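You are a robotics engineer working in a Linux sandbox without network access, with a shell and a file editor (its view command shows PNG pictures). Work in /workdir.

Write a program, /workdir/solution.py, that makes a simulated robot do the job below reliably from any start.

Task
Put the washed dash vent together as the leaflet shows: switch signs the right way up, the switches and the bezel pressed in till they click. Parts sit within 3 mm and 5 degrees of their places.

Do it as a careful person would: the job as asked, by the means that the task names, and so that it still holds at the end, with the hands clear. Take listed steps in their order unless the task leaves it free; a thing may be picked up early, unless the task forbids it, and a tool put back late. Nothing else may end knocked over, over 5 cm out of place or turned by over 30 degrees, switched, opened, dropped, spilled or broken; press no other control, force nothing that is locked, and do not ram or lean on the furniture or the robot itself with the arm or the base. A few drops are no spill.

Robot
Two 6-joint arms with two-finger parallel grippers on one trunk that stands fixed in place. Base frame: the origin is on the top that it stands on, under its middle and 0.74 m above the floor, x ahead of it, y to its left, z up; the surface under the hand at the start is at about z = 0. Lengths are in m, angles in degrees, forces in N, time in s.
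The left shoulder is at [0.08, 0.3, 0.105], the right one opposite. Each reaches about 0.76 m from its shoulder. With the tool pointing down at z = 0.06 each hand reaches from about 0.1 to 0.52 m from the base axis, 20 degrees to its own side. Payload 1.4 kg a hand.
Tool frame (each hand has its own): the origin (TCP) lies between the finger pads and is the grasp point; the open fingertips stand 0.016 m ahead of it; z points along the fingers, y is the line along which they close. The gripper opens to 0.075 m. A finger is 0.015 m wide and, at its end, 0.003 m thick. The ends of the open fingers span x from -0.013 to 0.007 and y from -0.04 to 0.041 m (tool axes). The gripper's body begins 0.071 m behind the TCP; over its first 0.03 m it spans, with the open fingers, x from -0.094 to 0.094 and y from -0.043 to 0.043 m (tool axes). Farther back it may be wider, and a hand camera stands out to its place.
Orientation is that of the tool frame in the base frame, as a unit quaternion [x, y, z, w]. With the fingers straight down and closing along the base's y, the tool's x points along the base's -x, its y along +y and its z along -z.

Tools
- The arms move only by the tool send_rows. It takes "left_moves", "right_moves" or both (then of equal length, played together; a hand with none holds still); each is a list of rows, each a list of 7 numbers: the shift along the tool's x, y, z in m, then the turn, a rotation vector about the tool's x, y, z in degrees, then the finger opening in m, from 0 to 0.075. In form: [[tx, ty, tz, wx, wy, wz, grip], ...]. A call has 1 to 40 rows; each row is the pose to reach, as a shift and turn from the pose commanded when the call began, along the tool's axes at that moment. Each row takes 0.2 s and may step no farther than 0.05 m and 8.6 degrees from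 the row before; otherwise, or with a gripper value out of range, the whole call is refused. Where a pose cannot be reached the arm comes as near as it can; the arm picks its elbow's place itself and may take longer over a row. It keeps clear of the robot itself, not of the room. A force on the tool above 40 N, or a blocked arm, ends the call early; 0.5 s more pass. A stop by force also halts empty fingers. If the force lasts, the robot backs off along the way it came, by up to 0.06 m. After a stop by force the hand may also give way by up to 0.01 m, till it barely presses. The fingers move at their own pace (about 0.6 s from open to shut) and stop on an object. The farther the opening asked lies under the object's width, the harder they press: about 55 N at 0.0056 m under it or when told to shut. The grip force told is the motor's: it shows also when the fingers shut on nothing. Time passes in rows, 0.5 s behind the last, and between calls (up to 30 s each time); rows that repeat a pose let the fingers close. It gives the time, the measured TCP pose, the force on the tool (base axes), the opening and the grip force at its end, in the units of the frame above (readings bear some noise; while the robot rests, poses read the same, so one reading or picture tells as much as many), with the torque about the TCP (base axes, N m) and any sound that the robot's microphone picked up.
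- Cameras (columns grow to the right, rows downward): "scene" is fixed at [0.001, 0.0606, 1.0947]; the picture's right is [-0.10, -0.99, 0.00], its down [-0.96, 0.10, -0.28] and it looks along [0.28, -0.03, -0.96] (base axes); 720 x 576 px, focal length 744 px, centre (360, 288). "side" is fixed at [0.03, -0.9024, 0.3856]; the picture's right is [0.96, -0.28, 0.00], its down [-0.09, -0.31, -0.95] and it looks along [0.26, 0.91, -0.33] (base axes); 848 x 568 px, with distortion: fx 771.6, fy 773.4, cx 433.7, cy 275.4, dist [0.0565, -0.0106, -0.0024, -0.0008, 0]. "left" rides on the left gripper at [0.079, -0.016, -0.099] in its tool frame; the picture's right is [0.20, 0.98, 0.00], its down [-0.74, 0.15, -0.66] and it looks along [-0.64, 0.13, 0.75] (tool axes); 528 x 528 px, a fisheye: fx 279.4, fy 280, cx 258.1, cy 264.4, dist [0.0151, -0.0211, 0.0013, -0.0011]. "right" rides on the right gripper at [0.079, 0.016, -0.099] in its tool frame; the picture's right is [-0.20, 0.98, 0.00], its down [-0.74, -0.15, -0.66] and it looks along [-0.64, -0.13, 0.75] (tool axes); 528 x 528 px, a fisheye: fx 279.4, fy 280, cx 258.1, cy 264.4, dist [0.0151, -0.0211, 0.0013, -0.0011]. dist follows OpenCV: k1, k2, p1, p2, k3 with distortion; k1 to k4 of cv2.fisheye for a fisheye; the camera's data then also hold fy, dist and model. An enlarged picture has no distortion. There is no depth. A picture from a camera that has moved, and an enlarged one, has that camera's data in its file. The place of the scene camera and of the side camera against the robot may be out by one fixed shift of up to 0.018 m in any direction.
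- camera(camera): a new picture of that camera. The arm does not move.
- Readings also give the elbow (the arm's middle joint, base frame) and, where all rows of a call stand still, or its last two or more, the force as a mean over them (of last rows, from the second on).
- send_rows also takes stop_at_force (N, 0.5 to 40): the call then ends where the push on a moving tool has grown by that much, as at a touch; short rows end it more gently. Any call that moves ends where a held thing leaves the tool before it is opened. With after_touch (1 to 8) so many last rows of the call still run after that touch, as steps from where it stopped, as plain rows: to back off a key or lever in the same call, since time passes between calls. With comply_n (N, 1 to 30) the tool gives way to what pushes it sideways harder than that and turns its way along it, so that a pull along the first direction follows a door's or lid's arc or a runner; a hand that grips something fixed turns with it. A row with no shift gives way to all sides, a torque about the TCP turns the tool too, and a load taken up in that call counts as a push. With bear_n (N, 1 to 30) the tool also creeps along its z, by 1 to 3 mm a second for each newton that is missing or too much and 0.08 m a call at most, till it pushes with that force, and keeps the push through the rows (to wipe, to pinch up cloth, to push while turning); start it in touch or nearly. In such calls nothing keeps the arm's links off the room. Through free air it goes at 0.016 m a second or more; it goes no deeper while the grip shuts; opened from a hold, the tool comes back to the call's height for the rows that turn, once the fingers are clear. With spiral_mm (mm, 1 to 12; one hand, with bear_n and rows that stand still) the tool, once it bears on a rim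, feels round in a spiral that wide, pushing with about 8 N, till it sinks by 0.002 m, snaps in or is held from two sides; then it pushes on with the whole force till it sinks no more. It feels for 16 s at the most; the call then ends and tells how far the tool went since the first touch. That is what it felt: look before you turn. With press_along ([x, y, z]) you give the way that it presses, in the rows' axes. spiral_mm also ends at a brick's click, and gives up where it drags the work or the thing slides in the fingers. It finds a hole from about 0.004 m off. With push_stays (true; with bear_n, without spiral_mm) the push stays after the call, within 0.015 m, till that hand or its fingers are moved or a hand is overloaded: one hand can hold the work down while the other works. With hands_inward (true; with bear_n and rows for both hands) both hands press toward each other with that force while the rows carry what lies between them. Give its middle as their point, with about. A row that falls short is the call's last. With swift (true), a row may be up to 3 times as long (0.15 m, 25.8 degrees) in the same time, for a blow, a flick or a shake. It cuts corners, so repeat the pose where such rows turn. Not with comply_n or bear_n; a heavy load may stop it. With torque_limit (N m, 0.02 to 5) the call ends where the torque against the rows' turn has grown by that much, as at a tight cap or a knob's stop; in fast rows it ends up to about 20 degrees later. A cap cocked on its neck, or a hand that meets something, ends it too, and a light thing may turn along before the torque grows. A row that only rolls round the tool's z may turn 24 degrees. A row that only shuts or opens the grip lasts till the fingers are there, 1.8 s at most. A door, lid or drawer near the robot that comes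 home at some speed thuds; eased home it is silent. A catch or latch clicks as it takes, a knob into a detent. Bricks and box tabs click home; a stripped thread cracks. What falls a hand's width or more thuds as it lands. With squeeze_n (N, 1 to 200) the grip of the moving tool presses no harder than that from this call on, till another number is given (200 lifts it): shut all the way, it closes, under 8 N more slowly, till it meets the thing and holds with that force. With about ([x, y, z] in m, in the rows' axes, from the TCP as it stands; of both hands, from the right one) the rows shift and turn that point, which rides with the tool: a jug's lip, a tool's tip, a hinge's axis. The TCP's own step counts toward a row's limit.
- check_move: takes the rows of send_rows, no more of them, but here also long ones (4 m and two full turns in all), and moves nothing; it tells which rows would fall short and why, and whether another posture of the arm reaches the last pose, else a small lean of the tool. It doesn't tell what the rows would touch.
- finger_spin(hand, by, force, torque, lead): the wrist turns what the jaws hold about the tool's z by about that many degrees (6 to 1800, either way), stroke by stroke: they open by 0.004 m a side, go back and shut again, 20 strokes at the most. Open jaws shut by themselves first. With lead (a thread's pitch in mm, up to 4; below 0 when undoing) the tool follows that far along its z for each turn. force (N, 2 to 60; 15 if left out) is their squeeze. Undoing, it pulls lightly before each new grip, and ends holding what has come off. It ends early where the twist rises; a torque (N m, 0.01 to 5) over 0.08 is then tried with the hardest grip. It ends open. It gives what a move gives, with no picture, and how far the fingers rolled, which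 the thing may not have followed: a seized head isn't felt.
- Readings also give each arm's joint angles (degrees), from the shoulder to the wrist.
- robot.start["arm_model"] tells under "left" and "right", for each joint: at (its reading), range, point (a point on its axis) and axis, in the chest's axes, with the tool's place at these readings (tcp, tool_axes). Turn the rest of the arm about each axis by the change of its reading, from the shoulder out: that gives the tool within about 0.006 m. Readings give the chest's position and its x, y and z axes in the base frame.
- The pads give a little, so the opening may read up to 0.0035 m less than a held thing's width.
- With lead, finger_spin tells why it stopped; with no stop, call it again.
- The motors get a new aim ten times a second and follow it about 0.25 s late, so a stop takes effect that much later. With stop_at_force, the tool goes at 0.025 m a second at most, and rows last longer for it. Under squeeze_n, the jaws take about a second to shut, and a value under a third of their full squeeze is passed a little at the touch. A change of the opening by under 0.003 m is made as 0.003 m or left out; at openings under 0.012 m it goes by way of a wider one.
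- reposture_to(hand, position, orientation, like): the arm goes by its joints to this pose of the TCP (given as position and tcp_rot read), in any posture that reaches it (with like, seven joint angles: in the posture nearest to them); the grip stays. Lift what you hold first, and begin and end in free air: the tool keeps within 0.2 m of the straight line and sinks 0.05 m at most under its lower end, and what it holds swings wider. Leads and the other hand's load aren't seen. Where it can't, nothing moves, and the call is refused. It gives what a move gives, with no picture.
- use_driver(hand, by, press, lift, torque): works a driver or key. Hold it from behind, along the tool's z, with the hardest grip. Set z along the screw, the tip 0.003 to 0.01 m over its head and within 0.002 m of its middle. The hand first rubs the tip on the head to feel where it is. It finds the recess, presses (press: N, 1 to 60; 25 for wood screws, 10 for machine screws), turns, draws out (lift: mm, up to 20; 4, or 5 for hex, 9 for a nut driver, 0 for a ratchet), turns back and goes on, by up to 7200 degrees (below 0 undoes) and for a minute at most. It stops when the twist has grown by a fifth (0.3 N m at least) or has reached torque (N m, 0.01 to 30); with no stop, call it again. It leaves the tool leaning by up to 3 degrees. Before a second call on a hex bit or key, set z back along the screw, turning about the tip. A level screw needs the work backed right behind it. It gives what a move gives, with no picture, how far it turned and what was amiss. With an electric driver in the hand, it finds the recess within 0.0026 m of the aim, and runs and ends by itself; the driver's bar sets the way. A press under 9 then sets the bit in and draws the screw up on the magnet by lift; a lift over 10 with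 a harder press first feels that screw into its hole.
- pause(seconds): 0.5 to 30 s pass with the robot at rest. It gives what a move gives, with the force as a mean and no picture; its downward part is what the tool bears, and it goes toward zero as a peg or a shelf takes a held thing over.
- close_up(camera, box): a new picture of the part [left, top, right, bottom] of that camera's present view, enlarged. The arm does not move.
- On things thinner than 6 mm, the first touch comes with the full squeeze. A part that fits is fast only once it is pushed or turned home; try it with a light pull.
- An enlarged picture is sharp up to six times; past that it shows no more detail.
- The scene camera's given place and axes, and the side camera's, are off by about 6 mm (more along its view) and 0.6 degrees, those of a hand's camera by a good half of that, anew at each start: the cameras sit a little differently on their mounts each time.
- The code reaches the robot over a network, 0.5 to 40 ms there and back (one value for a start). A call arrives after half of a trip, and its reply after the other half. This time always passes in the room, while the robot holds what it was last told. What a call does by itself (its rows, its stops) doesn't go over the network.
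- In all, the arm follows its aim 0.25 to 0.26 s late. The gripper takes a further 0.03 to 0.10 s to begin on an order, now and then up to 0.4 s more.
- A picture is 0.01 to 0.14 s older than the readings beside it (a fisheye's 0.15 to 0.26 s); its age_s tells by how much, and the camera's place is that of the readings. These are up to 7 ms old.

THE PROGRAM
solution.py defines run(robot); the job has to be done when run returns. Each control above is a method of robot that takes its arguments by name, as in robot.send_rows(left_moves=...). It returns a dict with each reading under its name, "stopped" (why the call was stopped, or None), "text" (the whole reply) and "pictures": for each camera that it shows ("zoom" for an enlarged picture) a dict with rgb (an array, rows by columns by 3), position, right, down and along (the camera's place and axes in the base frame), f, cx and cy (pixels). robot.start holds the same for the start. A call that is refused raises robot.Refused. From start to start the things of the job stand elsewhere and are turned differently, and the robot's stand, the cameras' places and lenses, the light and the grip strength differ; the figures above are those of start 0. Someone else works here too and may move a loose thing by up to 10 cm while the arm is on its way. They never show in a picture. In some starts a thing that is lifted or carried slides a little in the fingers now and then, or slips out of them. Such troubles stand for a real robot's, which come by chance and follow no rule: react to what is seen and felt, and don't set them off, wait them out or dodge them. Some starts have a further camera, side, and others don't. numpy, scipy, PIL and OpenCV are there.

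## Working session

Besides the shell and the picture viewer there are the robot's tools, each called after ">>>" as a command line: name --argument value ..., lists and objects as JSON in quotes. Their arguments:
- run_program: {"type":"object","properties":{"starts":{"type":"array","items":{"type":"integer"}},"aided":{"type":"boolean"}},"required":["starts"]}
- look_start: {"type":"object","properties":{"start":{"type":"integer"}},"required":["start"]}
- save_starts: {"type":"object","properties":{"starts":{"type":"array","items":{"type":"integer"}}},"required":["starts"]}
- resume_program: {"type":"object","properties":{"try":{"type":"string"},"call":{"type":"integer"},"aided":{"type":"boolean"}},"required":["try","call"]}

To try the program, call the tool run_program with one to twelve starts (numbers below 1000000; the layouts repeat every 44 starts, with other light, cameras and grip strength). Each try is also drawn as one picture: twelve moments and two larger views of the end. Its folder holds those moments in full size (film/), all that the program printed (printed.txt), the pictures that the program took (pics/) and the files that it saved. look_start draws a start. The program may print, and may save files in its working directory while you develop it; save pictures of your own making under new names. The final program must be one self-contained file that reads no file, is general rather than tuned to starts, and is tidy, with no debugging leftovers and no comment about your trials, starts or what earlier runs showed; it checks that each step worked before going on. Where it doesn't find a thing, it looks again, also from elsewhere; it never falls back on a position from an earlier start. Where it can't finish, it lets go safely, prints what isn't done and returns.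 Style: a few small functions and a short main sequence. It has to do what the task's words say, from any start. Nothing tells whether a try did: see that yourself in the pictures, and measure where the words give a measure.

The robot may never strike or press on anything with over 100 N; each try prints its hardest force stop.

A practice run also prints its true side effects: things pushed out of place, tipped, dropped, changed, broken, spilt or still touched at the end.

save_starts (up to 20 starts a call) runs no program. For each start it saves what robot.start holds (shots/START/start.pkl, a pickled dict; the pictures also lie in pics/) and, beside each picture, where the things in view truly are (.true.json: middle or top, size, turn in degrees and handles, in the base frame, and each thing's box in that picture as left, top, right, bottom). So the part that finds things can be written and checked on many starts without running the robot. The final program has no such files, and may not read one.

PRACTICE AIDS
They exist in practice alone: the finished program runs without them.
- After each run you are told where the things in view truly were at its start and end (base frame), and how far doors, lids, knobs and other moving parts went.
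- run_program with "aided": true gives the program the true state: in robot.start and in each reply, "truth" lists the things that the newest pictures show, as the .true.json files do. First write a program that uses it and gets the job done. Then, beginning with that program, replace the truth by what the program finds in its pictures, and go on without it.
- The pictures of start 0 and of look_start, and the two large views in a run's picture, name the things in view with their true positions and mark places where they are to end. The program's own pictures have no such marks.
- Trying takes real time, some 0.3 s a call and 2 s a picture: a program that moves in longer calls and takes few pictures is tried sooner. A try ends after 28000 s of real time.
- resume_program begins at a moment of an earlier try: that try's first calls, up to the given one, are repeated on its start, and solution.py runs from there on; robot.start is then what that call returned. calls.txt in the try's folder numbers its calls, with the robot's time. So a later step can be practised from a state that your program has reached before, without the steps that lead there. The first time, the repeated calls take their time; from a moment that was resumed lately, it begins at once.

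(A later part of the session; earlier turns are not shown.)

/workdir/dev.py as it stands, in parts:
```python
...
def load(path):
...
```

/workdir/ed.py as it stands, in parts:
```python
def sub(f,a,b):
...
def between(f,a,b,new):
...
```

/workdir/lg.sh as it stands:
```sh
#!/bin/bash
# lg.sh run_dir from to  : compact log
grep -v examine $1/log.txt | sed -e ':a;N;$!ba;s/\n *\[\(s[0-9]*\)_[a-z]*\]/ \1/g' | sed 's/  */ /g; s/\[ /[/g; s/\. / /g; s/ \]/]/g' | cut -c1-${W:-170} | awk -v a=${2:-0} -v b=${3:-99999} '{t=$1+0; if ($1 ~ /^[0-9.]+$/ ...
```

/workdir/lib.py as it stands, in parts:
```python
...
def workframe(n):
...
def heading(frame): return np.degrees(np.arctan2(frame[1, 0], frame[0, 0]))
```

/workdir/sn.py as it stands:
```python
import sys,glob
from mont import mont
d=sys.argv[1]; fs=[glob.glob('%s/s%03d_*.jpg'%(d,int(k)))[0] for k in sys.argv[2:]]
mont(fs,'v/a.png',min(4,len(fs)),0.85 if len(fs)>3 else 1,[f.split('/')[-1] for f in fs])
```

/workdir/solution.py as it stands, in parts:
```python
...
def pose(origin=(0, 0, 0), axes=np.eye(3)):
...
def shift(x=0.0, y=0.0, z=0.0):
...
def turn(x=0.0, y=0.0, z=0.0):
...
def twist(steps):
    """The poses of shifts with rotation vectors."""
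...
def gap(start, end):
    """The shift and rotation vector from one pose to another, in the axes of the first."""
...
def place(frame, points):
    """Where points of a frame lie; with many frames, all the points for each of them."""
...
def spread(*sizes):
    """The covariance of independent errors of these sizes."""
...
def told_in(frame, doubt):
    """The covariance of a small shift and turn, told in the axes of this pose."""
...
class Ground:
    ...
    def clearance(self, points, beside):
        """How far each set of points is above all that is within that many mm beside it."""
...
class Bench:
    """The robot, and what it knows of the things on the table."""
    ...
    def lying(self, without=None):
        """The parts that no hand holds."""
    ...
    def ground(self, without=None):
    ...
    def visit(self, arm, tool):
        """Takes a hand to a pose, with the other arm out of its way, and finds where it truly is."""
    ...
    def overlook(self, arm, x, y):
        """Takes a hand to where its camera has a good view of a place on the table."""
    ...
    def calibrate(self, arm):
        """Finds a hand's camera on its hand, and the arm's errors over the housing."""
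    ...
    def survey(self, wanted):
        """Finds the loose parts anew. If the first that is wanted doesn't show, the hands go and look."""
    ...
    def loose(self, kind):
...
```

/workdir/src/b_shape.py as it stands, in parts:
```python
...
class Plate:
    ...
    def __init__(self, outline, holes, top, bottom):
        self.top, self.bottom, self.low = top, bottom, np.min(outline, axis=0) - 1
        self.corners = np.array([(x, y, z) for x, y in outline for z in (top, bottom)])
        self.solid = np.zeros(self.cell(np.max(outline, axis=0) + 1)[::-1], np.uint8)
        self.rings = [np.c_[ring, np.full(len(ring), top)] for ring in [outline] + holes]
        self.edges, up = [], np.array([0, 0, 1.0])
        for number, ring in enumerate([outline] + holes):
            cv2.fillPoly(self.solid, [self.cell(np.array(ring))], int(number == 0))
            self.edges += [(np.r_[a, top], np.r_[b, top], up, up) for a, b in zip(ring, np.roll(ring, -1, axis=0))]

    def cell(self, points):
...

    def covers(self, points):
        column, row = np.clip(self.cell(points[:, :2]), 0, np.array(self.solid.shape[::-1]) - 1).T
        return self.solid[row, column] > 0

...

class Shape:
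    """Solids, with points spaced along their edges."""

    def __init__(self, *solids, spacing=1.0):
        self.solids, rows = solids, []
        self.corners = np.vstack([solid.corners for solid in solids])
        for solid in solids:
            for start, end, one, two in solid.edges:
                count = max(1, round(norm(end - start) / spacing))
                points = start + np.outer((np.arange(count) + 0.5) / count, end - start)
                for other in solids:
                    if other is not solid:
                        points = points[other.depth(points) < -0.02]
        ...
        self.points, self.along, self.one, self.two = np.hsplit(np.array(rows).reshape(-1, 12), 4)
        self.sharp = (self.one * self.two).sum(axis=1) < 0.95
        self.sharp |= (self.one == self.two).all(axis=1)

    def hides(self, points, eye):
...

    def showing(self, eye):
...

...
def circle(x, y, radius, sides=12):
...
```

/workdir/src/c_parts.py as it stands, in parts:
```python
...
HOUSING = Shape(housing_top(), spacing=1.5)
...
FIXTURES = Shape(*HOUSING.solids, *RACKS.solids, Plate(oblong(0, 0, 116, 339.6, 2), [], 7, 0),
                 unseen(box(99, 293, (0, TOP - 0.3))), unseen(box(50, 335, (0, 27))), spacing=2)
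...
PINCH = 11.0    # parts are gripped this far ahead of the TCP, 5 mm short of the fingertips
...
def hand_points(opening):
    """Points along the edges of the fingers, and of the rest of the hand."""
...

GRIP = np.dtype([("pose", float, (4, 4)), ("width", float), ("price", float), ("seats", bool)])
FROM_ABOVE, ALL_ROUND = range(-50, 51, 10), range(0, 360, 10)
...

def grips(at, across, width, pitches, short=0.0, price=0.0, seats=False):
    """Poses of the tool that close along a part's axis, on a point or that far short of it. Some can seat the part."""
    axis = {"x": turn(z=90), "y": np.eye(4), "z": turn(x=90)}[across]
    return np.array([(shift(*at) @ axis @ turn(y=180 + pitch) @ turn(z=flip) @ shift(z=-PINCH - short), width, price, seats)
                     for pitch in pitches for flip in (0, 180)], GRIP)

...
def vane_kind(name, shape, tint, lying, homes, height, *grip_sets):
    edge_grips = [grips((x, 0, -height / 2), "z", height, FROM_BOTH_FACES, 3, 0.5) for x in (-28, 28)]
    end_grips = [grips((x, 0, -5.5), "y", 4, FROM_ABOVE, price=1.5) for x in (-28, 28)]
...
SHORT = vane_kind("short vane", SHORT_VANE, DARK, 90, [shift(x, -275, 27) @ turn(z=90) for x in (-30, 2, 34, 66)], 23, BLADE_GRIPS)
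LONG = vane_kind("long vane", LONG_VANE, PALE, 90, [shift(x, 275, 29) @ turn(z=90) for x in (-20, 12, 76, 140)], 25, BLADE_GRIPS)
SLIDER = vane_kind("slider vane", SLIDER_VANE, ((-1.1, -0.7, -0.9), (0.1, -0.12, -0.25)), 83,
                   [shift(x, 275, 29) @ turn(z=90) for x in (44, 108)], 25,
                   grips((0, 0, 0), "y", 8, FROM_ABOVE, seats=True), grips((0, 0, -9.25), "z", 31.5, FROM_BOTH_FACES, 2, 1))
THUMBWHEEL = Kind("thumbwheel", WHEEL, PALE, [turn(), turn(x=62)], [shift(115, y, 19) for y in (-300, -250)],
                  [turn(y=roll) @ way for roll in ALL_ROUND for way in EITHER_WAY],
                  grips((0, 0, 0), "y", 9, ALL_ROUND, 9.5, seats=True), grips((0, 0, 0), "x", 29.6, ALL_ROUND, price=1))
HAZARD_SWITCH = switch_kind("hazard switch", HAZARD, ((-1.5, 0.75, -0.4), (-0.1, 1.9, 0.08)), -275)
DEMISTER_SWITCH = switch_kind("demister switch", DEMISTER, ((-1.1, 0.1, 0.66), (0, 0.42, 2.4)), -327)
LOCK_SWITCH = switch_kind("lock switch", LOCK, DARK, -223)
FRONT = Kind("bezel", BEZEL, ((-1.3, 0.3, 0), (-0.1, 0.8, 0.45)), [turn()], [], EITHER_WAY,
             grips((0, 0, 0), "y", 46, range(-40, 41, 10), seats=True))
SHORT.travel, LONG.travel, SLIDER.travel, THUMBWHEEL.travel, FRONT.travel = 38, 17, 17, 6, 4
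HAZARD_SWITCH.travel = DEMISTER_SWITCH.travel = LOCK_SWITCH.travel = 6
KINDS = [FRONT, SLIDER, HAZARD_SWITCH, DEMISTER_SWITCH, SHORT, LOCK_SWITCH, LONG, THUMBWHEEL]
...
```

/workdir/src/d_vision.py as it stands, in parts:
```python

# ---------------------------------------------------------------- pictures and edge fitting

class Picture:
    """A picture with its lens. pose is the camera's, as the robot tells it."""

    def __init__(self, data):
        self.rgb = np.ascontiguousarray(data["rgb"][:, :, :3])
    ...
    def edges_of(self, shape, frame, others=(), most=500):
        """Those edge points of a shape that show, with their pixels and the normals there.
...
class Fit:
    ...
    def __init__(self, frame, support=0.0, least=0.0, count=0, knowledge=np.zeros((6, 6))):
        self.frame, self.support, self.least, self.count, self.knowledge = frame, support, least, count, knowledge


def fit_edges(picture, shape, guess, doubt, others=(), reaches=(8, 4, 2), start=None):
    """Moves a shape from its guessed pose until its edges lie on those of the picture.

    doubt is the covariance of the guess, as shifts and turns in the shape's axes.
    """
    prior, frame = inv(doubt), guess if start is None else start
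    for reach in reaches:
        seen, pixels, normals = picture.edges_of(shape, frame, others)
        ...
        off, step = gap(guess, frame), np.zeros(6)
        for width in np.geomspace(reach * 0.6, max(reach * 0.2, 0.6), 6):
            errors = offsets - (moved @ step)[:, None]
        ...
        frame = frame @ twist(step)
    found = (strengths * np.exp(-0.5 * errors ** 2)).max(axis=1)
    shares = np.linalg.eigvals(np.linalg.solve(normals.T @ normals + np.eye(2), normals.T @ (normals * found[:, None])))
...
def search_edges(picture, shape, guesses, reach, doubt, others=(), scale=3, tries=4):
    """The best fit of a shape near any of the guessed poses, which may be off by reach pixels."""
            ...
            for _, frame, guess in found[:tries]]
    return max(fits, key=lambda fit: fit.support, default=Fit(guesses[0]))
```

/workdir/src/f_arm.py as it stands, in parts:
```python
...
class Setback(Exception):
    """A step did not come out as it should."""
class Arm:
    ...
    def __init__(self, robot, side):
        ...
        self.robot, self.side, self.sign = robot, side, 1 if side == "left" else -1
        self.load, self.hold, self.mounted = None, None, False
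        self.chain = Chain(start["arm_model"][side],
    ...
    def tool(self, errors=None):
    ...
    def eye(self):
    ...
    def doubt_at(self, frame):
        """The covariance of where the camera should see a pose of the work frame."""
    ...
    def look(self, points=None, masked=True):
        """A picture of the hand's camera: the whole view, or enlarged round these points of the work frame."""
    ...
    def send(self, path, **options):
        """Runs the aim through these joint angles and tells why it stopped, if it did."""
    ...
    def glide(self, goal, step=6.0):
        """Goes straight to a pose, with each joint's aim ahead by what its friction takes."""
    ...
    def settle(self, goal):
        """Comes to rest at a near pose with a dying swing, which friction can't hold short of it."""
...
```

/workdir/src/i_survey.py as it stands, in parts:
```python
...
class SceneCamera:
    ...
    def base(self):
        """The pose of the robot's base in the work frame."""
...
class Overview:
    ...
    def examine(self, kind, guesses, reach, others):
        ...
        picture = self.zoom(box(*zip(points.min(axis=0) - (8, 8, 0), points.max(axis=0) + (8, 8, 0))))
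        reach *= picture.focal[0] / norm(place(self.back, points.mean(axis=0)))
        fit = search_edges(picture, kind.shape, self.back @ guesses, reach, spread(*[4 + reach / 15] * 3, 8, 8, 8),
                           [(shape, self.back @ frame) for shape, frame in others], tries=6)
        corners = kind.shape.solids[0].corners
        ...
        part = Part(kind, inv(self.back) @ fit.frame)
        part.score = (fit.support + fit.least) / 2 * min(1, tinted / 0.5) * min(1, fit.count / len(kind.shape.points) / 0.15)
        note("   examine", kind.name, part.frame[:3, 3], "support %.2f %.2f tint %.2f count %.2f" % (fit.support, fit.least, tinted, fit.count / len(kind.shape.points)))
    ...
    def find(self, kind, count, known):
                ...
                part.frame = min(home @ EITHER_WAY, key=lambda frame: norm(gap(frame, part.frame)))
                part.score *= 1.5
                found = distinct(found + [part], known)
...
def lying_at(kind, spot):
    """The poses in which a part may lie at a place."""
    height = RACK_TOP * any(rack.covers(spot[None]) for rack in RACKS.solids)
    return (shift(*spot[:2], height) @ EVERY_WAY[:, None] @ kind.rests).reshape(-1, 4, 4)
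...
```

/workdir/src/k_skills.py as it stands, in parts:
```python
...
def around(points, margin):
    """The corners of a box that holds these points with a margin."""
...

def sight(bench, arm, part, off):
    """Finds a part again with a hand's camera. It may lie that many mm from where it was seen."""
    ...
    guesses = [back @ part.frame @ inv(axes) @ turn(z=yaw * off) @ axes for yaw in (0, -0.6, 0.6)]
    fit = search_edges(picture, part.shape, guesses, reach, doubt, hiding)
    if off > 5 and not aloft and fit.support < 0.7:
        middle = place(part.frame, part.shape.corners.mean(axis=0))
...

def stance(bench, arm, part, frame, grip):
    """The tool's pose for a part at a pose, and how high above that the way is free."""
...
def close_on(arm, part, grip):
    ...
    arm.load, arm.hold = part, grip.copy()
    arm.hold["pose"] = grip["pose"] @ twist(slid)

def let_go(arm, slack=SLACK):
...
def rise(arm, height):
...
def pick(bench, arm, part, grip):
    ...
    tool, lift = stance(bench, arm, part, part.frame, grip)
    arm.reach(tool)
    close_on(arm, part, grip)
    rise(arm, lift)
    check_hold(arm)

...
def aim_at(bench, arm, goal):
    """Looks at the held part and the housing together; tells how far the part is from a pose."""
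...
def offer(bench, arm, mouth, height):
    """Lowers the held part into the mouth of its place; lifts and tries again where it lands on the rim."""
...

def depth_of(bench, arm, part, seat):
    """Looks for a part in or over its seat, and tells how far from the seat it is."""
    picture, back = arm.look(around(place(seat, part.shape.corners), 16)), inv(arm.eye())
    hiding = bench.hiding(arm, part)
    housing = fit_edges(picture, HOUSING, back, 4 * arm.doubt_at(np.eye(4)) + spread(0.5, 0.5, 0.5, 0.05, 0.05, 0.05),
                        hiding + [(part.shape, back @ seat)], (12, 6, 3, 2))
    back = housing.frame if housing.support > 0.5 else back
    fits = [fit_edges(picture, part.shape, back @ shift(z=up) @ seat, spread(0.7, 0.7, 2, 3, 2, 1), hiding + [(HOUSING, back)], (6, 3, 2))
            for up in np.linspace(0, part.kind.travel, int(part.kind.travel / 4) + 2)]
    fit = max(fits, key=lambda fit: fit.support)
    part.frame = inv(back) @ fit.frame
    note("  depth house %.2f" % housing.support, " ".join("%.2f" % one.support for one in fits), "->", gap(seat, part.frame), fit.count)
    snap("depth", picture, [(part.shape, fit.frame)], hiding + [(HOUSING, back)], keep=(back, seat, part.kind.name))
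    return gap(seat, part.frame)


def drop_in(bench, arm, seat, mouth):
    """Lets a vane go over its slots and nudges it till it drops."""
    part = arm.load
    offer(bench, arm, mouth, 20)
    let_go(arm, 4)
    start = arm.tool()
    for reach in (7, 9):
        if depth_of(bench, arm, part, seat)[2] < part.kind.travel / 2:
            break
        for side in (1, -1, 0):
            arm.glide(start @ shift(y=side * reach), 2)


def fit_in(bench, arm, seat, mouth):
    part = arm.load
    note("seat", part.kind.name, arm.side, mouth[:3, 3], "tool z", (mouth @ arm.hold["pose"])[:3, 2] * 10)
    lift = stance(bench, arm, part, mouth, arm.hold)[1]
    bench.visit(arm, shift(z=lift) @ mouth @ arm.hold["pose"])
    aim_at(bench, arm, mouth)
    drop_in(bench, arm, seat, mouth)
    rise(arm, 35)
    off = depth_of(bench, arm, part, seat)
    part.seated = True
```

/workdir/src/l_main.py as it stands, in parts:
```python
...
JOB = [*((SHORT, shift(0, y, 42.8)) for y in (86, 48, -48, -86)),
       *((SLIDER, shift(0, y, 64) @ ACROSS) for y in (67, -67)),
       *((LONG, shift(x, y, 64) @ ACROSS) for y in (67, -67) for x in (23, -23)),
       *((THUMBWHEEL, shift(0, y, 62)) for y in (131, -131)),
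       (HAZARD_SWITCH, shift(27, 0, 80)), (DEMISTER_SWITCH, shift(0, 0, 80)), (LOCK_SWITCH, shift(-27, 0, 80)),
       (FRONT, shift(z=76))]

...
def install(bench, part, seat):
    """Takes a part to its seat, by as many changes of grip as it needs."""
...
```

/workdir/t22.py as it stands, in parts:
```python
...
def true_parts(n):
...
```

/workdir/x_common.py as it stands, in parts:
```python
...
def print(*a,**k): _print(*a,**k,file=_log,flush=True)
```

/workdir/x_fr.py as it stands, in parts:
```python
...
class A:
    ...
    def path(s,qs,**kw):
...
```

```bash
cd /workdir && ./lg.sh runs/018_start1 234 | head -60; python3 - <<'E'
from t22 import *
for n in range(34):
    s='%2d W%s '%(n,workframe(n)[:2,3].round())
    for p in true_parts(n):
        home=min([norm((p.frame[:3,3]-h[:3,3])[:2]) for h in p.kind.homes]+[99])
        if p.kind in (SHORT,LONG) and home<3: continue
        s+=' %s%s'%(p.kind.name[:2],'H' if home<3 else '(%d,%d,t%d,y%d)'%(*p.frame[:2,3],np.degrees(np.arccos(np.clip(p.frame[2,2],-1,1))),heading(p.frame)))
    print(s.replace(',t0','').replace(',t83','').replace(',t82',''))
E
```

```text
 237.9 locate right 0.93 0.91 500 [0.6 0.4 -0.5 -0 0.1 -0]
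 237.9 hold 0.70 0.59 290 [0 0 0 -0.3 -0.5 -0.1] opening 7.0 s052
 237.9 aim 0.96 500 learnt [-0 -0 0.1 0.1 0 -0] off [-4 -1.8 33.3 -0 -0.7 -1] s053
 239.3 reach [1.4 1.5 1.7 0 0.1 -0.1]
 240.2 reach [1.6 1.2 0.3 -0.1 0.2 0.1]
 241.1 reach [-0.1 1.1 -0.5 -0.1 -0 -0]
 247.4 hold 0.68 0.58 289 [-0.1 0 0.1 -0 -0.3 -0] opening 7.0 s054
 247.4 aim 0.96 500 learnt [-0.3 1.1 0.6 -0.1 0 -0] off [1.8 0.8 21.4 -0 -0.6 0.2] s055
 249.4 hold wider 0.59 0.55
 249.4 hold 0.59 0.55 282 [-0.5 0 0.2 0.1 -1.1 -0.3] opening 7.0 s056
 249.4 aim 0.96 500 learnt [-0.4 0.2 -0.9 0 -0 0] off [0.6 0.6 -2 -0.4 -1 0.1] s057
 250.8 depth house 0.94 0.37 0.44 0.34 0.45 0.45 0.41 -> [-0.1 -0.4 13.3 0.6 -0 0.2] 500 s058
 256.0 depth house 0.94 0.38 0.42 0.33 0.43 0.41 0.43 -> [-0.1 -0.7 10.1 0.7 -0.7 0.3] 500 s059
 264.1 depth house 0.95 0.37 0.32 0.31 0.42 0.41 0.42 -> [-0 -0.2 17.2 2 0.1 0.2] 500 s060
 264.1 real 261
 264.1 plan slider vane cost 6.8 first 1.8
 264.1 pick slider vane left [212.4 331.4 7.4] width 25.0 tool z [1.6 -1.5 -9.7]
 279.6 locate left 0.91 0.80 222 [-0.2 -0.9 -0.6 0 -0 0]
 279.6 sight any 0.52 0.52
 279.6 sight slider vane 0.51 0.50 500 [0.1 0.9 -0.6 -0.6 1.2 0.5] s061
 282.2 reach [1.1 -0.9 -1.9 -0.2 -0 0.1]
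 283.1 reach [-0 -0.6 -1 -0 0 0.2]
 283.1 sight slider vane 0.49 0.47 500 [-1.4 1.3 0.6 2.4 0.1 -0.7] s062
 284.7 reach [0.3 -2 -1.2 0 0.1 0.2]
 285.6 reach [0.6 -1.8 -0.8 0.1 0.1 0]
 286.6 reach [0.6 -1.6 -0.8 0.1 0.1 0.1]
 287.5 closed 0.0 of 25.0
Traceback (most recent call last):
 File "solution.py", line 1546, in run
 install(b,b.loose(kind)[0],seat); note('real %.0f'%(time.time()-_t0))
 ~~~~~~~^^^^^^^^^^^^^^^^^^^^^^^^^
 File "solution.py", line 1505, in install
 pick(bench, step.arm, part, step.grip)
 ~~~~^^^^^^^^^^^^^^^^^^^^^^^^^^^^^^^^^^
 File "solution.py", line 1368, in pick
 close_on(arm, part, grip)
 ~~~~~~~~^^^^^^^^^^^^^^^^^
 File "solution.py", line 1337, in close_on
 raise Setback(f"the {arm.side} hand missed the {part.kind.name}")
<run_path>.Setback: the left hand missed the slider vane
 0 W[270.  30.]  sl(-222,94,y163) sl(232,329,y-80) th(-86,-57,y-65) th(-145,-284,y-21) ha(221,-282,y-111) de(32,-447,y131) lo(161,-183,y-81) be(142,14,y1)
 1 W[270.  30.]  sl(213,331,y-5) sl(229,262,y34) th(283,-364,y-55) th(154,-447,y134) ha(260,-277,y-139) de(152,-375,y-53) lo(250,-168,y-5) be(176,25,y7)
 2 W[ 220. -120.]  sl(223,322,y-19) sl(202,214,y49) th(221,-188,y-135) th(263,-72,y-2) haH de(329,-328,y17) lo(327,-238,y115) be(150,0,y0)
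 3 W[ 270. -120.]  sl(-158,101,y-40) sl(235,325,y-24) th(237,-313,y148) th(-133,-292,y-15) haH de(229,-403,y-126) lo(130,-182,y-111) be(145,24,y-5)
 4 W[270.  30.]  sl(63,423,y-140) sl(-212,101,y-96) th(232,-254,y176) th(-148,-226,y-155) ha(331,-239,y70) deH lo(241,-157,y-88) be(154,24,y2)
 5 W[270.  30.]  sl(-140,175,y-109) sl(-55,375,y174) th(328,-334,y5) th(67,-392,y63) ha(277,-250,y73) de(243,-319,y-25) lo(214,-209,y-36) be(151,-12,y-7)
 6 W[ 270. -170.]  slH sl(-114,198,y116) th(-58,-386,y164) th(-173,-291,y128) ha(284,-230,y112) de(247,-354,y-158) lo(280,-169,y76) be(118,32,y175)
 7 W[270.  30.]  sl(204,238,y-101) sl(-182,146,y156) th(-62,-240,y-15) th(-95,-147,y154) ha(285,-304,y109) de(361,-273,y-127) lo(208,-266,y-29) be(164,-18,y-4)
 8 W[270.  30.]  sl(186,379,y121) sl(-127,160,y-150) th(208,-309,y-68) th(-55,-184,t62,y-87) ha(225,-187,y28) de(299,-321,y179) lo(99,-182,y172) be(138,50,y2)
 9 W[270.  30.]  sl(94,158,y-29) slH th(-192,-82,y-19) th(-127,72,y-7) haH de(207,-301,y-58) lo(265,-263,y-155) be(176,-42,y-4)
10 W[270.  30.]  sl(241,265,y-49) sl(-164,72,y108) th(-149,-202,y-50) th(-199,-151,y63) haH de(-30,-396,y34) lo(38,-182,y72) be(193,40,y-2)
11 W[270.  30.]  sl(101,406,y76) slH th(315,-279,y40) th(299,-350,y-71) ha(242,-205,y157) deH lo(156,-160,y-151) be(158,38,y12)
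12 W[270. 130.]  sl(-121,324,y63) sl(265,90,y89) th(-67,-77,y161) th(70,-103,y0) ha(233,-247,y92) de(157,-372,y15) lo(150,-163,y42) be(168,33,y7)
13 W[270.  30.]  sl(-198,49,y-77) sl(287,300,y118) th(-73,-226,y152) th(-3,-423,y-13) haH de(285,-335,y-4) lo(238,-278,y33) be(179,36,y-13)
14 W[270. -70.]  sl(210,289,y-83) sl(-131,207,y-66) th(-74,-86,y138) th(50,-392,y-40) haH de(277,-331,y-74) lo(214,-235,t76,y-19) be(155,18,y-176)
15 W[270.  30.]  sl(-118,-88,y-37) sl(42,378,y146) th(-213,-151,y-22) th(59,-180,y-24) ha(209,-244,y-109) de(179,-429,y-105) loH be(159,25,y1)
16 W[220. -70.]  sl(-73,254,y51) sl(227,172,y172) th(31,-181,y-163) th(-118,3,y-88) ha(245,-247,y-105) de(268,-352,y-161) loH be(191,-33,y7)
17 W[ 270. -120.]  sl(-174,145,y-100) sl(240,242,y75) th(-184,-2,y10) th(-90,-97,y-157) ha(251,-282,y128) de(319,-313,y-176) lo(299,-213,y111) be(160,-15,y5)
18 W[270.  30.]  sl(4,180,y3) sl(190,249,y89) th(-150,-121,y-71) th(256,-250,y-73) haH de(308,-322,y77) lo(307,-255,y-158) be(160,-15,y8)
19 W[270.  30.]  sl(126,177,y0) sl(-193,101,y74) thH th(16,-403,y-5) ha(295,-246,y-64) de(270,-305,y-94) lo(243,-223,y-55) be(158,-6,y-5)
20 W[270. -70.]  sl(-134,201,y29) sl(212,221,y-155) th(118,-175,y-18) th(-68,-290,y99) ha(226,-269,y-19) de(198,-451,y-76) lo(235,-184,y-143) be(164,4,y1)
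21 W[270.  30.]  sl(-22,366,y-28) sl(-97,109,y-122) th(-165,-152,y160) th(227,-81,y132) ha(235,-199,y-122) de(35,-435,y99) lo(88,-182,y-13) be(135,4,y-1)
22 W[270.  30.]  sl(230,281,y89) sl(-208,95,y-45) th(-109,-241,y-155) th(237,-200,y-88) ha(217,-294,y140) de(118,-453,y-39) lo(186,-180,y124) be(173,14,y6)
23 W[270. -70.]  sl(229,200,y-95) sl(-14,367,y165) th(-144,-178,y85) th(-135,-126,y109) ha(280,-292,y-149) de(370,-311,y-167) lo(207,-218,y69) be(157,-27,y-3)
24 W[270.  30.]  sl(-154,37,y97) sl(217,193,y35) th(61,-408,y-101) th(-110,-76,y-77) ha(216,-221,y-46) de(324,-376,y-3) loH be(162,-21,y-8)
25 W[ 270. -170.]  sl(-139,190,y117) sl(75,420,y-123) th(-150,-284,y83) th(273,-250,y22) ha(222,-142,y-78) de(175,-414,y147) lo(275,-171,y-73) be(145,42,y-2)
26 W[270.  30.]  sl(-216,112,y50) sl(209,271,y-86) th(179,-374,y-115) th(-182,-148,y-177) ha(327,-184,y88) de(124,-402,y-178) loH be(164,14,y9)
27 W[270.  30.]  sl(-10,390,y15) sl(-132,129,y117) th(172,-372,y-13) th(-128,-69,y-166) haH de(260,-345,y55) lo(214,-173,y115) be(146,20,y-12)
28 W[270.  30.]  sl(-137,32,y91) sl(-152,133,y33) th(-134,-51,y75) th(-65,-346,y-43) ha(338,-285,y-57) de(313,-354,y-36) lo(273,-298,y126) be(138,22,y-3)
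29 W[270.  30.]  sl(-130,-48,y-29) sl(-228,73,y29) th(157,-370,y139) th(-63,-187,y102) haH de(231,-282,y-149) lo(227,-177,y-58) be(164,31,y-8)
30 W[270.  30.]  sl(-61,175,t69,y12) sl(-66,380,y-17) th(-80,-385,y-102) th(-131,-183,y80) ha(266,-237,y-27) de(315,-222,y-28) lo(122,-162,y167) be(141,38,y-1)
31 W[ 270. -170.]  sl(110,384,y25) sl(-119,233,y-156) th(79,-423,y113) th(-174,-349,y-118) ha(315,-174,y-158) de(370,-211,y5) lo(261,-212,y142) be(144,-18,y2)
32 W[270. 130.]  sl(-187,329,y-96) sl(202,347,y-140) th(-84,85,y111) th(264,-340,y5) ha(349,-320,y15) de(112,-439,y-167) lo(252,-250,y-135) be(160,3,y2)
33 W[270.  30.]  sl(-77,-7,y69) sl(239,276,y-143) th(69,-416,y-26) th(-139,-244,y40) haH de(312,-294,y-102) lo(241,-117,y116) be(146,20,y2)
```

```bash
cd /workdir && python3 sn.py runs/018_start1 61 62 46 57
```

```text
(no output)
```

View /workdir/v/a.png

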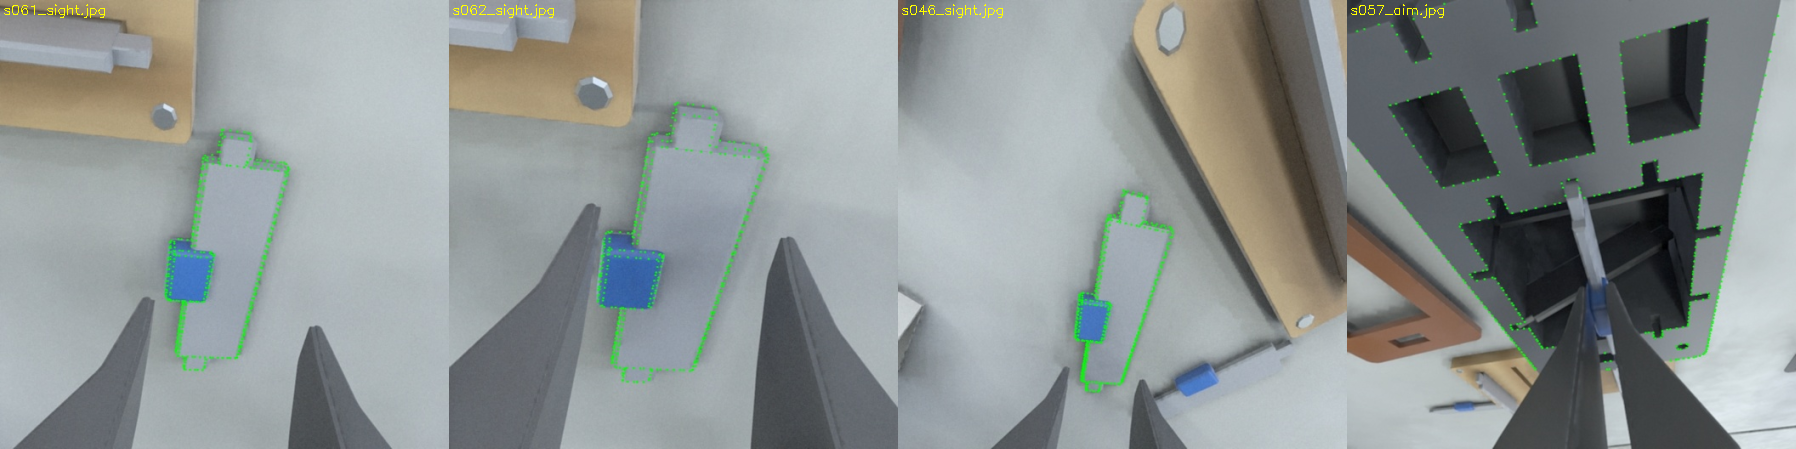

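```bash
cd /workdir && df -h . | tail -1 && du -sh runs && cat shots/1/pics/000_scene.true.json | head -c 900; echo; cat runs/018_start1/calls.txt | sed -n '1,3p;100,103p' | cut -c1-250; ls runs/018_start1/pics | head -4; python3 - <<'E'
import pickle,cv2,glob,numpy as np
from mont import mont
fs=sorted(glob.glob('runs/018_start1/s*_depth.jpg'))
print(fs)
E
python3 sn.py runs/018_start1 11 22 33 60
```

```text
/dev/vda        252G  3.0G   79G   4% /
1.2G	runs
{"time_s": 0.0, "things": [{"name": "short vane", "centre": [0.24, -0.245, 0.016], "size": [0.09, 0.004, 0.023], "yaw": -90.0, "tilt": 0, "foot_top_z": [0.004, 0.027], "box": [490, 329, 550, 345]}, {"name": "short vane", "centre": [0.272, -0.245, 0.016], "size": [0.09, 0.004, 0.023], "yaw": -90.0, "tilt": 0, "foot_top_z": [0.004, 0.027], "box": [484, 309, 543, 325]}, {"name": "short vane", "centre": [0.304, -0.245, 0.016], "size": [0.09, 0.004, 0.023], "yaw": -90.0, "tilt": 0, "foot_top_z": [0.004, 0.027], "box": [479, 289, 537, 305]}, {"name": "short vane", "centre": [0.336, -0.245, 0.016], "size": [0.09, 0.004, 0.023], "yaw": -90.0, "tilt": 0, "foot_top_z": [0.004, 0.027], "box": [473, 269, 531, 286]}, {"name": "long vane", "centre": [0.25, 0.305, 0.017], "size": [0.098, 0.004, 0.025], "yaw": -90.0, "tilt": 0, "foot_top_z": [0.004, 0.029], "box": [135, 404, 188, 420]}, {"name": "long v
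1 6.2 s send_rows
2 8.4 s send_rows
3 8.4 s close_up
100 132.5 s close_up
101 133.6 s send_rows
102 134.5 s send_rows
103 135.4 s send_rows
000_left.json
000_left.png
000_right.json
000_right.png
['runs/018_start1/s010_depth.jpg', 'runs/018_start1/s011_depth.jpg', 'runs/018_start1/s021_depth.jpg', 'runs/018_start1/s022_depth.jpg', 'runs/018_start1/s032_depth.jpg', 'runs/018_start1/s033_depth.jpg', 'runs/018_start1/s043_depth.jpg', 'runs/018_start1/s044_depth.jpg', 'runs/018_start1/s058_depth.jpg', 'runs/018_start1/s059_depth.jpg', 'runs/018_start1/s060_depth.jpg']
```

View /workdir/v/a.png

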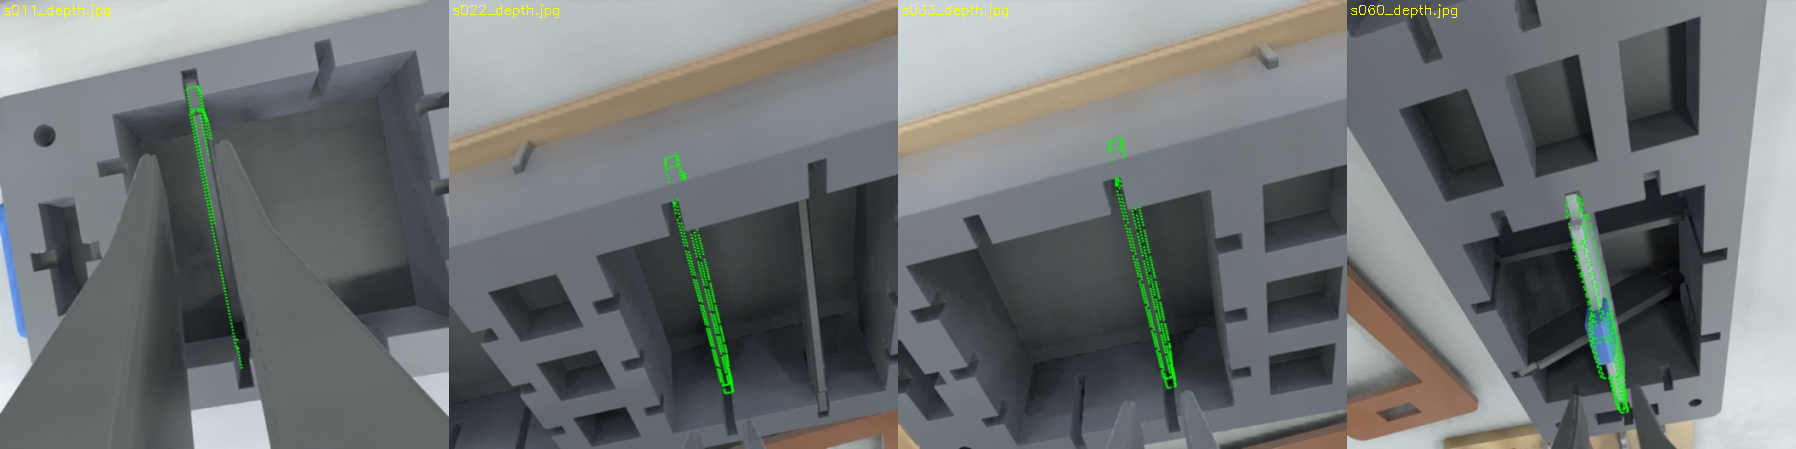

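```bash
cd /workdir && cp -r src src_old2 && python3 - <<'E'
from ed import *
sub('b_shape.py','int(number == 0))','1 if number == 0 else 2)')
between('b_shape.py','    def covers(self, points):','class Shape','''    def under(self, points):
        """What lies under each point: 0 nothing, 1 the plate, 2 a hole in it."""
        column, row = np.clip(self.cell(points[:, :2]), 0, np.array(self.solid.shape[::-1]) - 1).T
        return self.solid[row, column]

    def depth(self, points):
        return np.full(len(points), -np.inf)

    def hides(self, points, eye):
        part = (self.top - points[:, 2]) / (eye[2] - points[:, 2] + 1e-9)
        crossed = self.under(points + part[:, None] * (eye - points))
        return (points[:, 2] < self.top - 0.05) & ((crossed == 1) | (crossed == 0) & (self.under(points) > 0))


''')
sub('b_shape.py','.sum(axis=1) < 0.95','.sum(axis=1) < 0.6')
sub('i_survey.py','rack.covers(spot[None])','rack.under(spot[None])')
sub('d_vision.py','''frame, support, least, count, knowledge
''','''frame, support, least, count, knowledge
        self.score = (support + least) / 2
''')
sub('d_vision.py','''    doubt is the covariance of the guess, as shifts and turns in the shape's axes.
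    """
    prior, frame = inv(doubt), guess if start is None else start
''','''    doubt is the covariance of the guess, as shifts and turns in the shape's axes, or a function that gives it.
    """
    prior, frame = inv(doubt(guess) if callable(doubt) else doubt), guess if start is None else start
''')
sub('d_vision.py','''        for width in np.geomspace(reach * 0.6, max(reach * 0.2, 0.6), 6):''','''        rough = ROUGH * picture.focal[0] / norm(place(frame, shape.points[seen]), axis=1).mean()
        for width in np.hypot(np.geomspace(reach * 0.6, max(reach * 0.2, 0.6), 6), rough):''')
sub('d_vision.py','np.exp(-0.5 * errors ** 2)','np.exp(-0.5 * errors ** 2 / (1 + rough ** 2))')
sub('d_vision.py','key=lambda fit: fit.support, default','key=lambda fit: fit.score, default')
sub('d_vision.py','''edge fitting

class Picture''','''edge fitting

ROUGH = 0.12    # how far a shape's edges may lie from the true ones


class Picture''')
sub('d_vision.py','def fit_edges(','''def level_doubt(back, *sizes):
    """A guess's doubt with these sizes along the axes of the work frame, which the camera sees at back."""
    return lambda guess: told_in(pose(axes=(inv(back) @ guess)[:3, :3]), spread(*sizes))


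def fit_edges(''')
# survey
sub('i_survey.py','''reach, spread(*[4 + reach / 15] * 3, 8, 8, 8),
''','''reach, doubt,
''')
sub('i_survey.py','''        reach *= picture''','''        doubt = level_doubt(self.back, reach, reach, 1.2, 6, 6, 8)
        reach *= picture''')
sub('i_survey.py','(fit.support + fit.least) / 2 *','fit.score *')
sub('i_survey.py','part.score *= 1.5','part.score *= 2')
open('x_dev.py','w').write('''import os, time, pickle, sys, traceback
np.set_printoptions(precision=1, suppress=True, linewidth=200)
_log=open('log.txt','w'); _clock=[0.0]; _t0=time.time(); _truth=[[]]; _W=[None]; _n=[0]
def note(*a): print('%6.1f'%_clock[0],*a,file=_log,flush=True)
sys.stderr=_log
ALL=[SHORT]*4+[SLIDER]*2+[LONG]*4+[THUMBWHEEL]*2+[HAZARD_SWITCH,DEMISTER_SWITCH,LOCK_SWITCH,FRONT]
class Spy:
    def __init__(s,robot):
        s.robot,s.start,s.Refused=robot,robot.start,robot.Refused; _truth[0]=T=robot.start.get('truth',[])
        for nm,dy,ds in (('short vane',275,(-30,2,34,66)),('long vane',-275,(-20,12,76,140))):
            for t in T:
                if t['name']==nm and t['tilt']==0 and _W[0] is None:
                    c=np.array(t['centre'])*1000; xs=[c[0]-d for d in ds if abs((c[0]-d-20+25)%50-25)<1.5 and 200<c[0]-d<330]
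                    if xs: _W[0]=np.array([xs[0],c[1]+dy,0])
    def __getattr__(s,name):
        def call(**k):
            r=getattr(s.robot,name)(**k); _n[0]+=1; _clock[0]=r.get('clock',_clock[0])
            if r.get('truth') and r.get('pictures'): _truth[0]=r['truth']
            if name=='send_rows':
                extra={a:b for a,b in k.items() if 'moves' not in a}
                if r['stopped'] or 'bear_n' in extra or any(w in r['text'] for w in ('click','thud','sound','heard')):
                    note('   CALL',_n[0],extra and list(extra),r['stopped'],'|',' / '.join(l[:260] for l in r['text'].splitlines() if not l.startswith(('left_','right_','chest','clock','truth')))[:500])
            return r
        return call
def true_of(part,frame=None):
    if _W[0] is None: return None
    frame=part.frame if frame is None else frame; cs=part.shape.corners; mid=place(frame,(cs.max(0)+cs.min(0))/2)
    T=[t for t in _truth[0] if t['name'].endswith(part.kind.name) and 'centre' in t]
    if not T: return None
    t=min(T,key=lambda t:norm(np.array(t['centre'])*1000-_W[0]-mid)); c=np.array(t['centre'])*1000-_W[0]
    return dict(centre=c,err=mid-c,tilt=t['tilt'],yaw=t['yaw'],mytilt=np.degrees(np.arccos(np.clip(frame[2,2],-1,1))))
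def vs(part,frame=None):
    t=true_of(part,frame)
    return '' if t is None else 'TRUE %s err %s tilt %d/%d yaw %d'%(t['centre'].round(),t['err'],t['tilt'],t['mytilt'],t['yaw'])
def _draw(pic, items, others=()):
    im=np.clip(255*(pic.rgb[:,:,::-1]/255.)**0.7,0,255).astype(np.uint8).copy()
    for k,(shape,frame) in enumerate(items):
        for u in pic.edges_of(shape,frame,others,most=250)[1]:
            cv2.circle(im,(int(round(u[0]*16)),int(round(u[1]*16))),10,[(0,255,0),(255,0,255)][k%2],-1,cv2.LINE_AA,4)
    return im
_snaps=[0]
def _name(shape):
    for k,v in globals().items():
        if v is shape: return k
def snap(name,pic,items,others=(),**keep):
    _snaps[0]+=1; tag='s%03d_%s'%(_snaps[0],name); print('         [%s]'%tag,file=_log,flush=True)
    cv2.imwrite(tag+'.jpg',_draw(pic,items,others))
    if keep: pickle.dump(dict(keep,png=cv2.imencode('.png',pic.rgb)[1],blocked=cv2.imencode('.png',pic.blocked)[1],focal=pic.focal,centre=pic.centre,fisheye=pic.fisheye,
        items=[(_name(s),f) for s,f in items],others=[(_name(s),f) for s,f in others if _name(s)],truth=_truth[0],W=_W[0]),open(tag+'.pkl','wb'))
''')
E
cat > /tmp/k.py <<'E'
import sys; sys.path.insert(0,'/workdir')
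from ed import *
between('k_skills.py','def sight(','def stance(','''def at_home(part):
    return any(norm((part.frame - home)[:3, 3]) < 2.5 for home in part.kind.homes)


def sight(bench, arm, part, off):
    """Finds a part again with a hand's camera. It may lie that many mm from where it was seen."""
    picture, back = arm.look(around(place(part.frame, part.shape.corners), off + 5)), inv(arm.eye())
    hiding = bench.hiding(arm, part) + [(HOUSING if abs(part.frame[:2, 3] / (50, 147)).max() < 1 else FIXTURES, back)]
    reach, axes = off * picture.focal[0] / norm((back @ part.frame)[:3, 3]), pose(axes=part.frame[:3, :3])
    aloft, play = part not in bench.lying(), 0.7 if at_home(part) else off
    doubt = told_in(axes, spread(play, play, *((off, 5, 5) if aloft else (0.6, 2.5, 2.5)), play)) + 4 * arm.doubt_at(part.frame)
    guesses = [back @ part.frame @ inv(axes) @ turn(z=yaw * play) @ axes for yaw in (0, -0.6, 0.6)]
    fit = search_edges(picture, part.shape, guesses, reach, doubt, hiding)
    if off > 5 and not aloft and fit.score < 0.7:
        middle = place(part.frame, part.shape.corners.mean(axis=0))
        other = search_edges(picture, part.shape, back @ lying_at(part.kind, middle), reach, spread(5, 5, 5, 8, 8, 8), hiding, tries=6)
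        note("  sight any %.2f %.2f" % (other.support, other.least))
        fit = other if other.score > fit.score + 0.12 else fit
    note("  sight", part.kind.name, "%.2f %.2f" % (fit.support, fit.least), fit.count, np.r_[(inv(back) @ fit.frame - part.frame)[:3, 3], gap(part.frame, inv(back) @ fit.frame)[3:]], vs(part, inv(back) @ fit.frame))
    snap("sight", picture, [(part.shape, fit.frame)], hiding, back=back, guess=part.frame, off=off, kind=part.kind.name)
    if fit.support < 0.35:
        raise Setback(f"the {part.kind.name} is not where it was")
    part.frame = inv(back) @ fit.frame


def check_hold(arm, picture=None):
    """Finds how a part lies in the fingers: as it was taken, unless it has plainly slid."""
    shape, in_tool, back = arm.load.shape, inv(arm.taken), inv(arm.mount)
    picture = picture or arm.look(around(place(arm.tool() @ in_tool, shape.corners), 8))
    doubt = told_in(shift(z=-PINCH) @ in_tool, spread(1.5, 0.5, 1.5, 1.5, 2.5, 1))
    fit = search_edges(picture, shape, [back @ in_tool], 9, doubt, tries=2)
    if fit.score < 0.7:
        guesses = [back @ shift(z=PINCH) @ turn(y=slid) @ shift(z=-PINCH) @ in_tool for slid in range(-42, 43, 6)]
        slid = search_edges(picture, shape, guesses, 45, told_in(shift(z=-PINCH) @ in_tool, spread(4, 0.5, 4, 1.5, 5, 1)))
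        note("  hold wider %.2f %.2f" % (slid.support, slid.least))
        if slid.score > max(fit.score + 0.15, 0.6):
            fit, arm.taken = slid, inv(arm.mount @ slid.frame)
    note("  hold %.2f %.2f" % (fit.support, fit.least), fit.count, gap(np.eye(4), shift(z=-PINCH) @ arm.mount @ fit.frame @ inv(in_tool) @ shift(z=PINCH)), "op %.1f" % arm.opening, vs(arm.load, arm.eye() @ fit.frame))
    snap("hold", picture, [(shape, fit.frame)], mount=arm.mount, taken=inv(in_tool), eye=arm.eye(), kind=arm.load.kind.name)
    if fit.support > 0.35:
        arm.hold["pose"] = inv(arm.mount @ fit.frame)


''')
sub('k_skills.py','''    arm.hold["pose"] = grip["pose"] @ twist(slid)''','''    arm.hold["pose"] = arm.taken = grip["pose"] @ twist(slid)''')
sub('f_arm.py','self.load, self.hold, self.mounted = None, None, False','self.load, self.hold, self.taken, self.mounted = None, None, None, False')
sub('k_skills.py','''    arm.reach(tool)
    close_on''','''    arm.reach(tool)
    if (floor := bench.ground(part).clearance(place(arm.tool(), hand_points(round(arm.opening))[0]), 1)) < 5 and grip["floor"]:
        arm.glide(shift(z=-floor - 2.5) @ arm.tool())
    close_on''')
sub('c_parts.py','''("seats", bool)])''','''("seats", bool), ("floor", bool)])''')
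sub('c_parts.py','price=0.0, seats=False):','price=0.0, seats=False, floor=False):')
sub('c_parts.py','width, price, seats)\n','width, price, seats, floor)\n')
sub('c_parts.py','FROM_BOTH_FACES, 3, 0.5)','FROM_BOTH_FACES, 3, 0.5, floor=True)')
sub('c_parts.py','FROM_BOTH_FACES, 2, 1)','FROM_BOTH_FACES, 2, 1, floor=True)')
between('k_skills.py','def depth_of(',None,'''def depth_of(bench, arm, part, seat):
    """Looks for a part in or over its seat, and tells how far from the seat it is."""
    picture, back = arm.look(around(place(seat, part.shape.corners), 16)), inv(arm.eye())
    hiding = bench.hiding(arm, part)
    housing = fit_edges(picture, HOUSING, back, 4 * arm.doubt_at(np.eye(4)) + spread(0.5, 0.5, 0.5, 0.05, 0.05, 0.05),
                        hiding + [(part.shape, back @ seat)], (12, 6, 3, 2))
    back = housing.frame if housing.support > 0.5 else back
    fits = [fit_edges(picture, part.shape, back @ shift(z=up) @ seat, spread(0.5, 0.5, 2, 2, 1, 0.5), hiding + [(HOUSING, back)], (6, 3, 2))
            for up in np.arange(-8, part.kind.travel + 4, 4)]
    fit = max(fits, key=lambda fit: fit.score)
    part.frame = inv(back) @ fit.frame
    note("  depth house %.2f" % housing.support, " ".join("%.0f" % (100 * one.score) for one in fits), "->", gap(seat, part.frame), fit.count, vs(part))
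    snap("depth", picture, [(part.shape, fit.frame)], hiding + [(HOUSING, back)], back=back, seat=seat, kind=part.kind.name)
    return gap(seat, part.frame)


def drop_in(bench, arm, seat, mouth):
    """Lets a vane go over its slots and nudges it to both sides, so that it drops."""
    part = arm.load
    offer(bench, arm, mouth, 20)
    let_go(arm, 4)
    start = arm.tool()
    depth_of(bench, arm, part, seat)
    for side in (1, -1, 0):
        arm.glide(start @ shift(y=side * 7), 2)
    depth_of(bench, arm, part, seat)


def bear(arm, force, rows=3, **options):
    """Presses straight down with a force."""
    arm.send([arm.aim] * rows, bear_n=force, press_along=(-arm.tool()[2, :3]).tolist(), **options)
    arm.aim = arm.joints.copy()
    note("  bear", force, options, arm.force)


def feel_in(bench, arm, seat, mouth):
    """Sets a part on the mouth of its place, and feels round till it sinks in."""
    part = arm.load
    arm.reach(shift(z=8) @ mouth @ arm.hold["pose"], 12)
    arm.settle(shift(z=8) @ mouth @ arm.hold["pose"])
    aim_at(bench, arm, mouth)
    arm.glide(mouth @ arm.hold["pose"], 4)
    aim_at(bench, arm, mouth)
    bear(arm, 6, spiral_mm=3)
    aim_at(bench, arm, mouth)
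    if part.kind is not THUMBWHEEL and part.kind is not FRONT:
        bear(arm, 30, 15)
        aim_at(bench, arm, mouth)
    let_go(arm, 4)


def fit_in(bench, arm, seat, mouth):
    part = arm.load
    note("seat", part.kind.name, arm.side, mouth[:3, 3], "tool z", (mouth @ arm.hold["pose"])[:3, 2] * 10)
    lift = stance(bench, arm, part, mouth, arm.hold)[1]
    bench.visit(arm, shift(z=lift) @ mouth @ arm.hold["pose"])
    aim_at(bench, arm, mouth)
    (drop_in if part.kind.name.endswith("vane") else feel_in)(bench, arm, seat, mouth)
    rise(arm, 35)
    depth_of(bench, arm, part, seat)
    part.frame, part.seated, arm.grip = seat, True, 60
    bench.overlook(arm, *seat[:2, 3])
    depth_of(bench, arm, part, seat)
    part.frame = seat
''')
sub('c_parts.py','= 38, 17, 17, 6, 4','= 38, 9, 9, 17, 12')
sub('c_parts.py','LOCK_SWITCH.travel = 6','LOCK_SWITCH.travel = 16')
sub('l_main.py','(SLIDER, shift(0, y, 64)','(SLIDER, shift(0, y, 72)')
sub('l_main.py','(LONG, shift(x, y, 64)','(LONG, shift(x, y, 72)')
sub('l_main.py','shift(0, y, 62)','shift(0, y, 66)')
sub('l_main.py','shift(z=76)','shift(z=73)')
E
python3 /tmp/k.py; cat > x_r1.py <<'E'
def run(robot):
    robot=Spy(robot); b=Bench(robot)
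    for a in b.arms: b.calibrate(a)
    key=(round(b.base[0,3]/-50),round((b.base[1,3]+30)/-50))
    job={(5,0):JOB[10:],(4,-3):JOB[12:15]+JOB[10:12],(5,2):JOB[:10],(5,-4):JOB[4:12]}.get(key,JOB[15:]+JOB[:1]); note(key)
    b.survey([k for k,s in job]+[k for k,s in JOB if not any(s is t for _,t in job)])
    for kind,seat in job:
        try:
            install(b,b.loose(kind)[0],seat); note('real %.0f'%(time.time()-_t0))
        except Exception: traceback.print_exc(); break
E
python3 build.py x_dev.py x_r1.py && python3 -c "
import solution"; rm -f log.txt
```

```text
1620 lines
```

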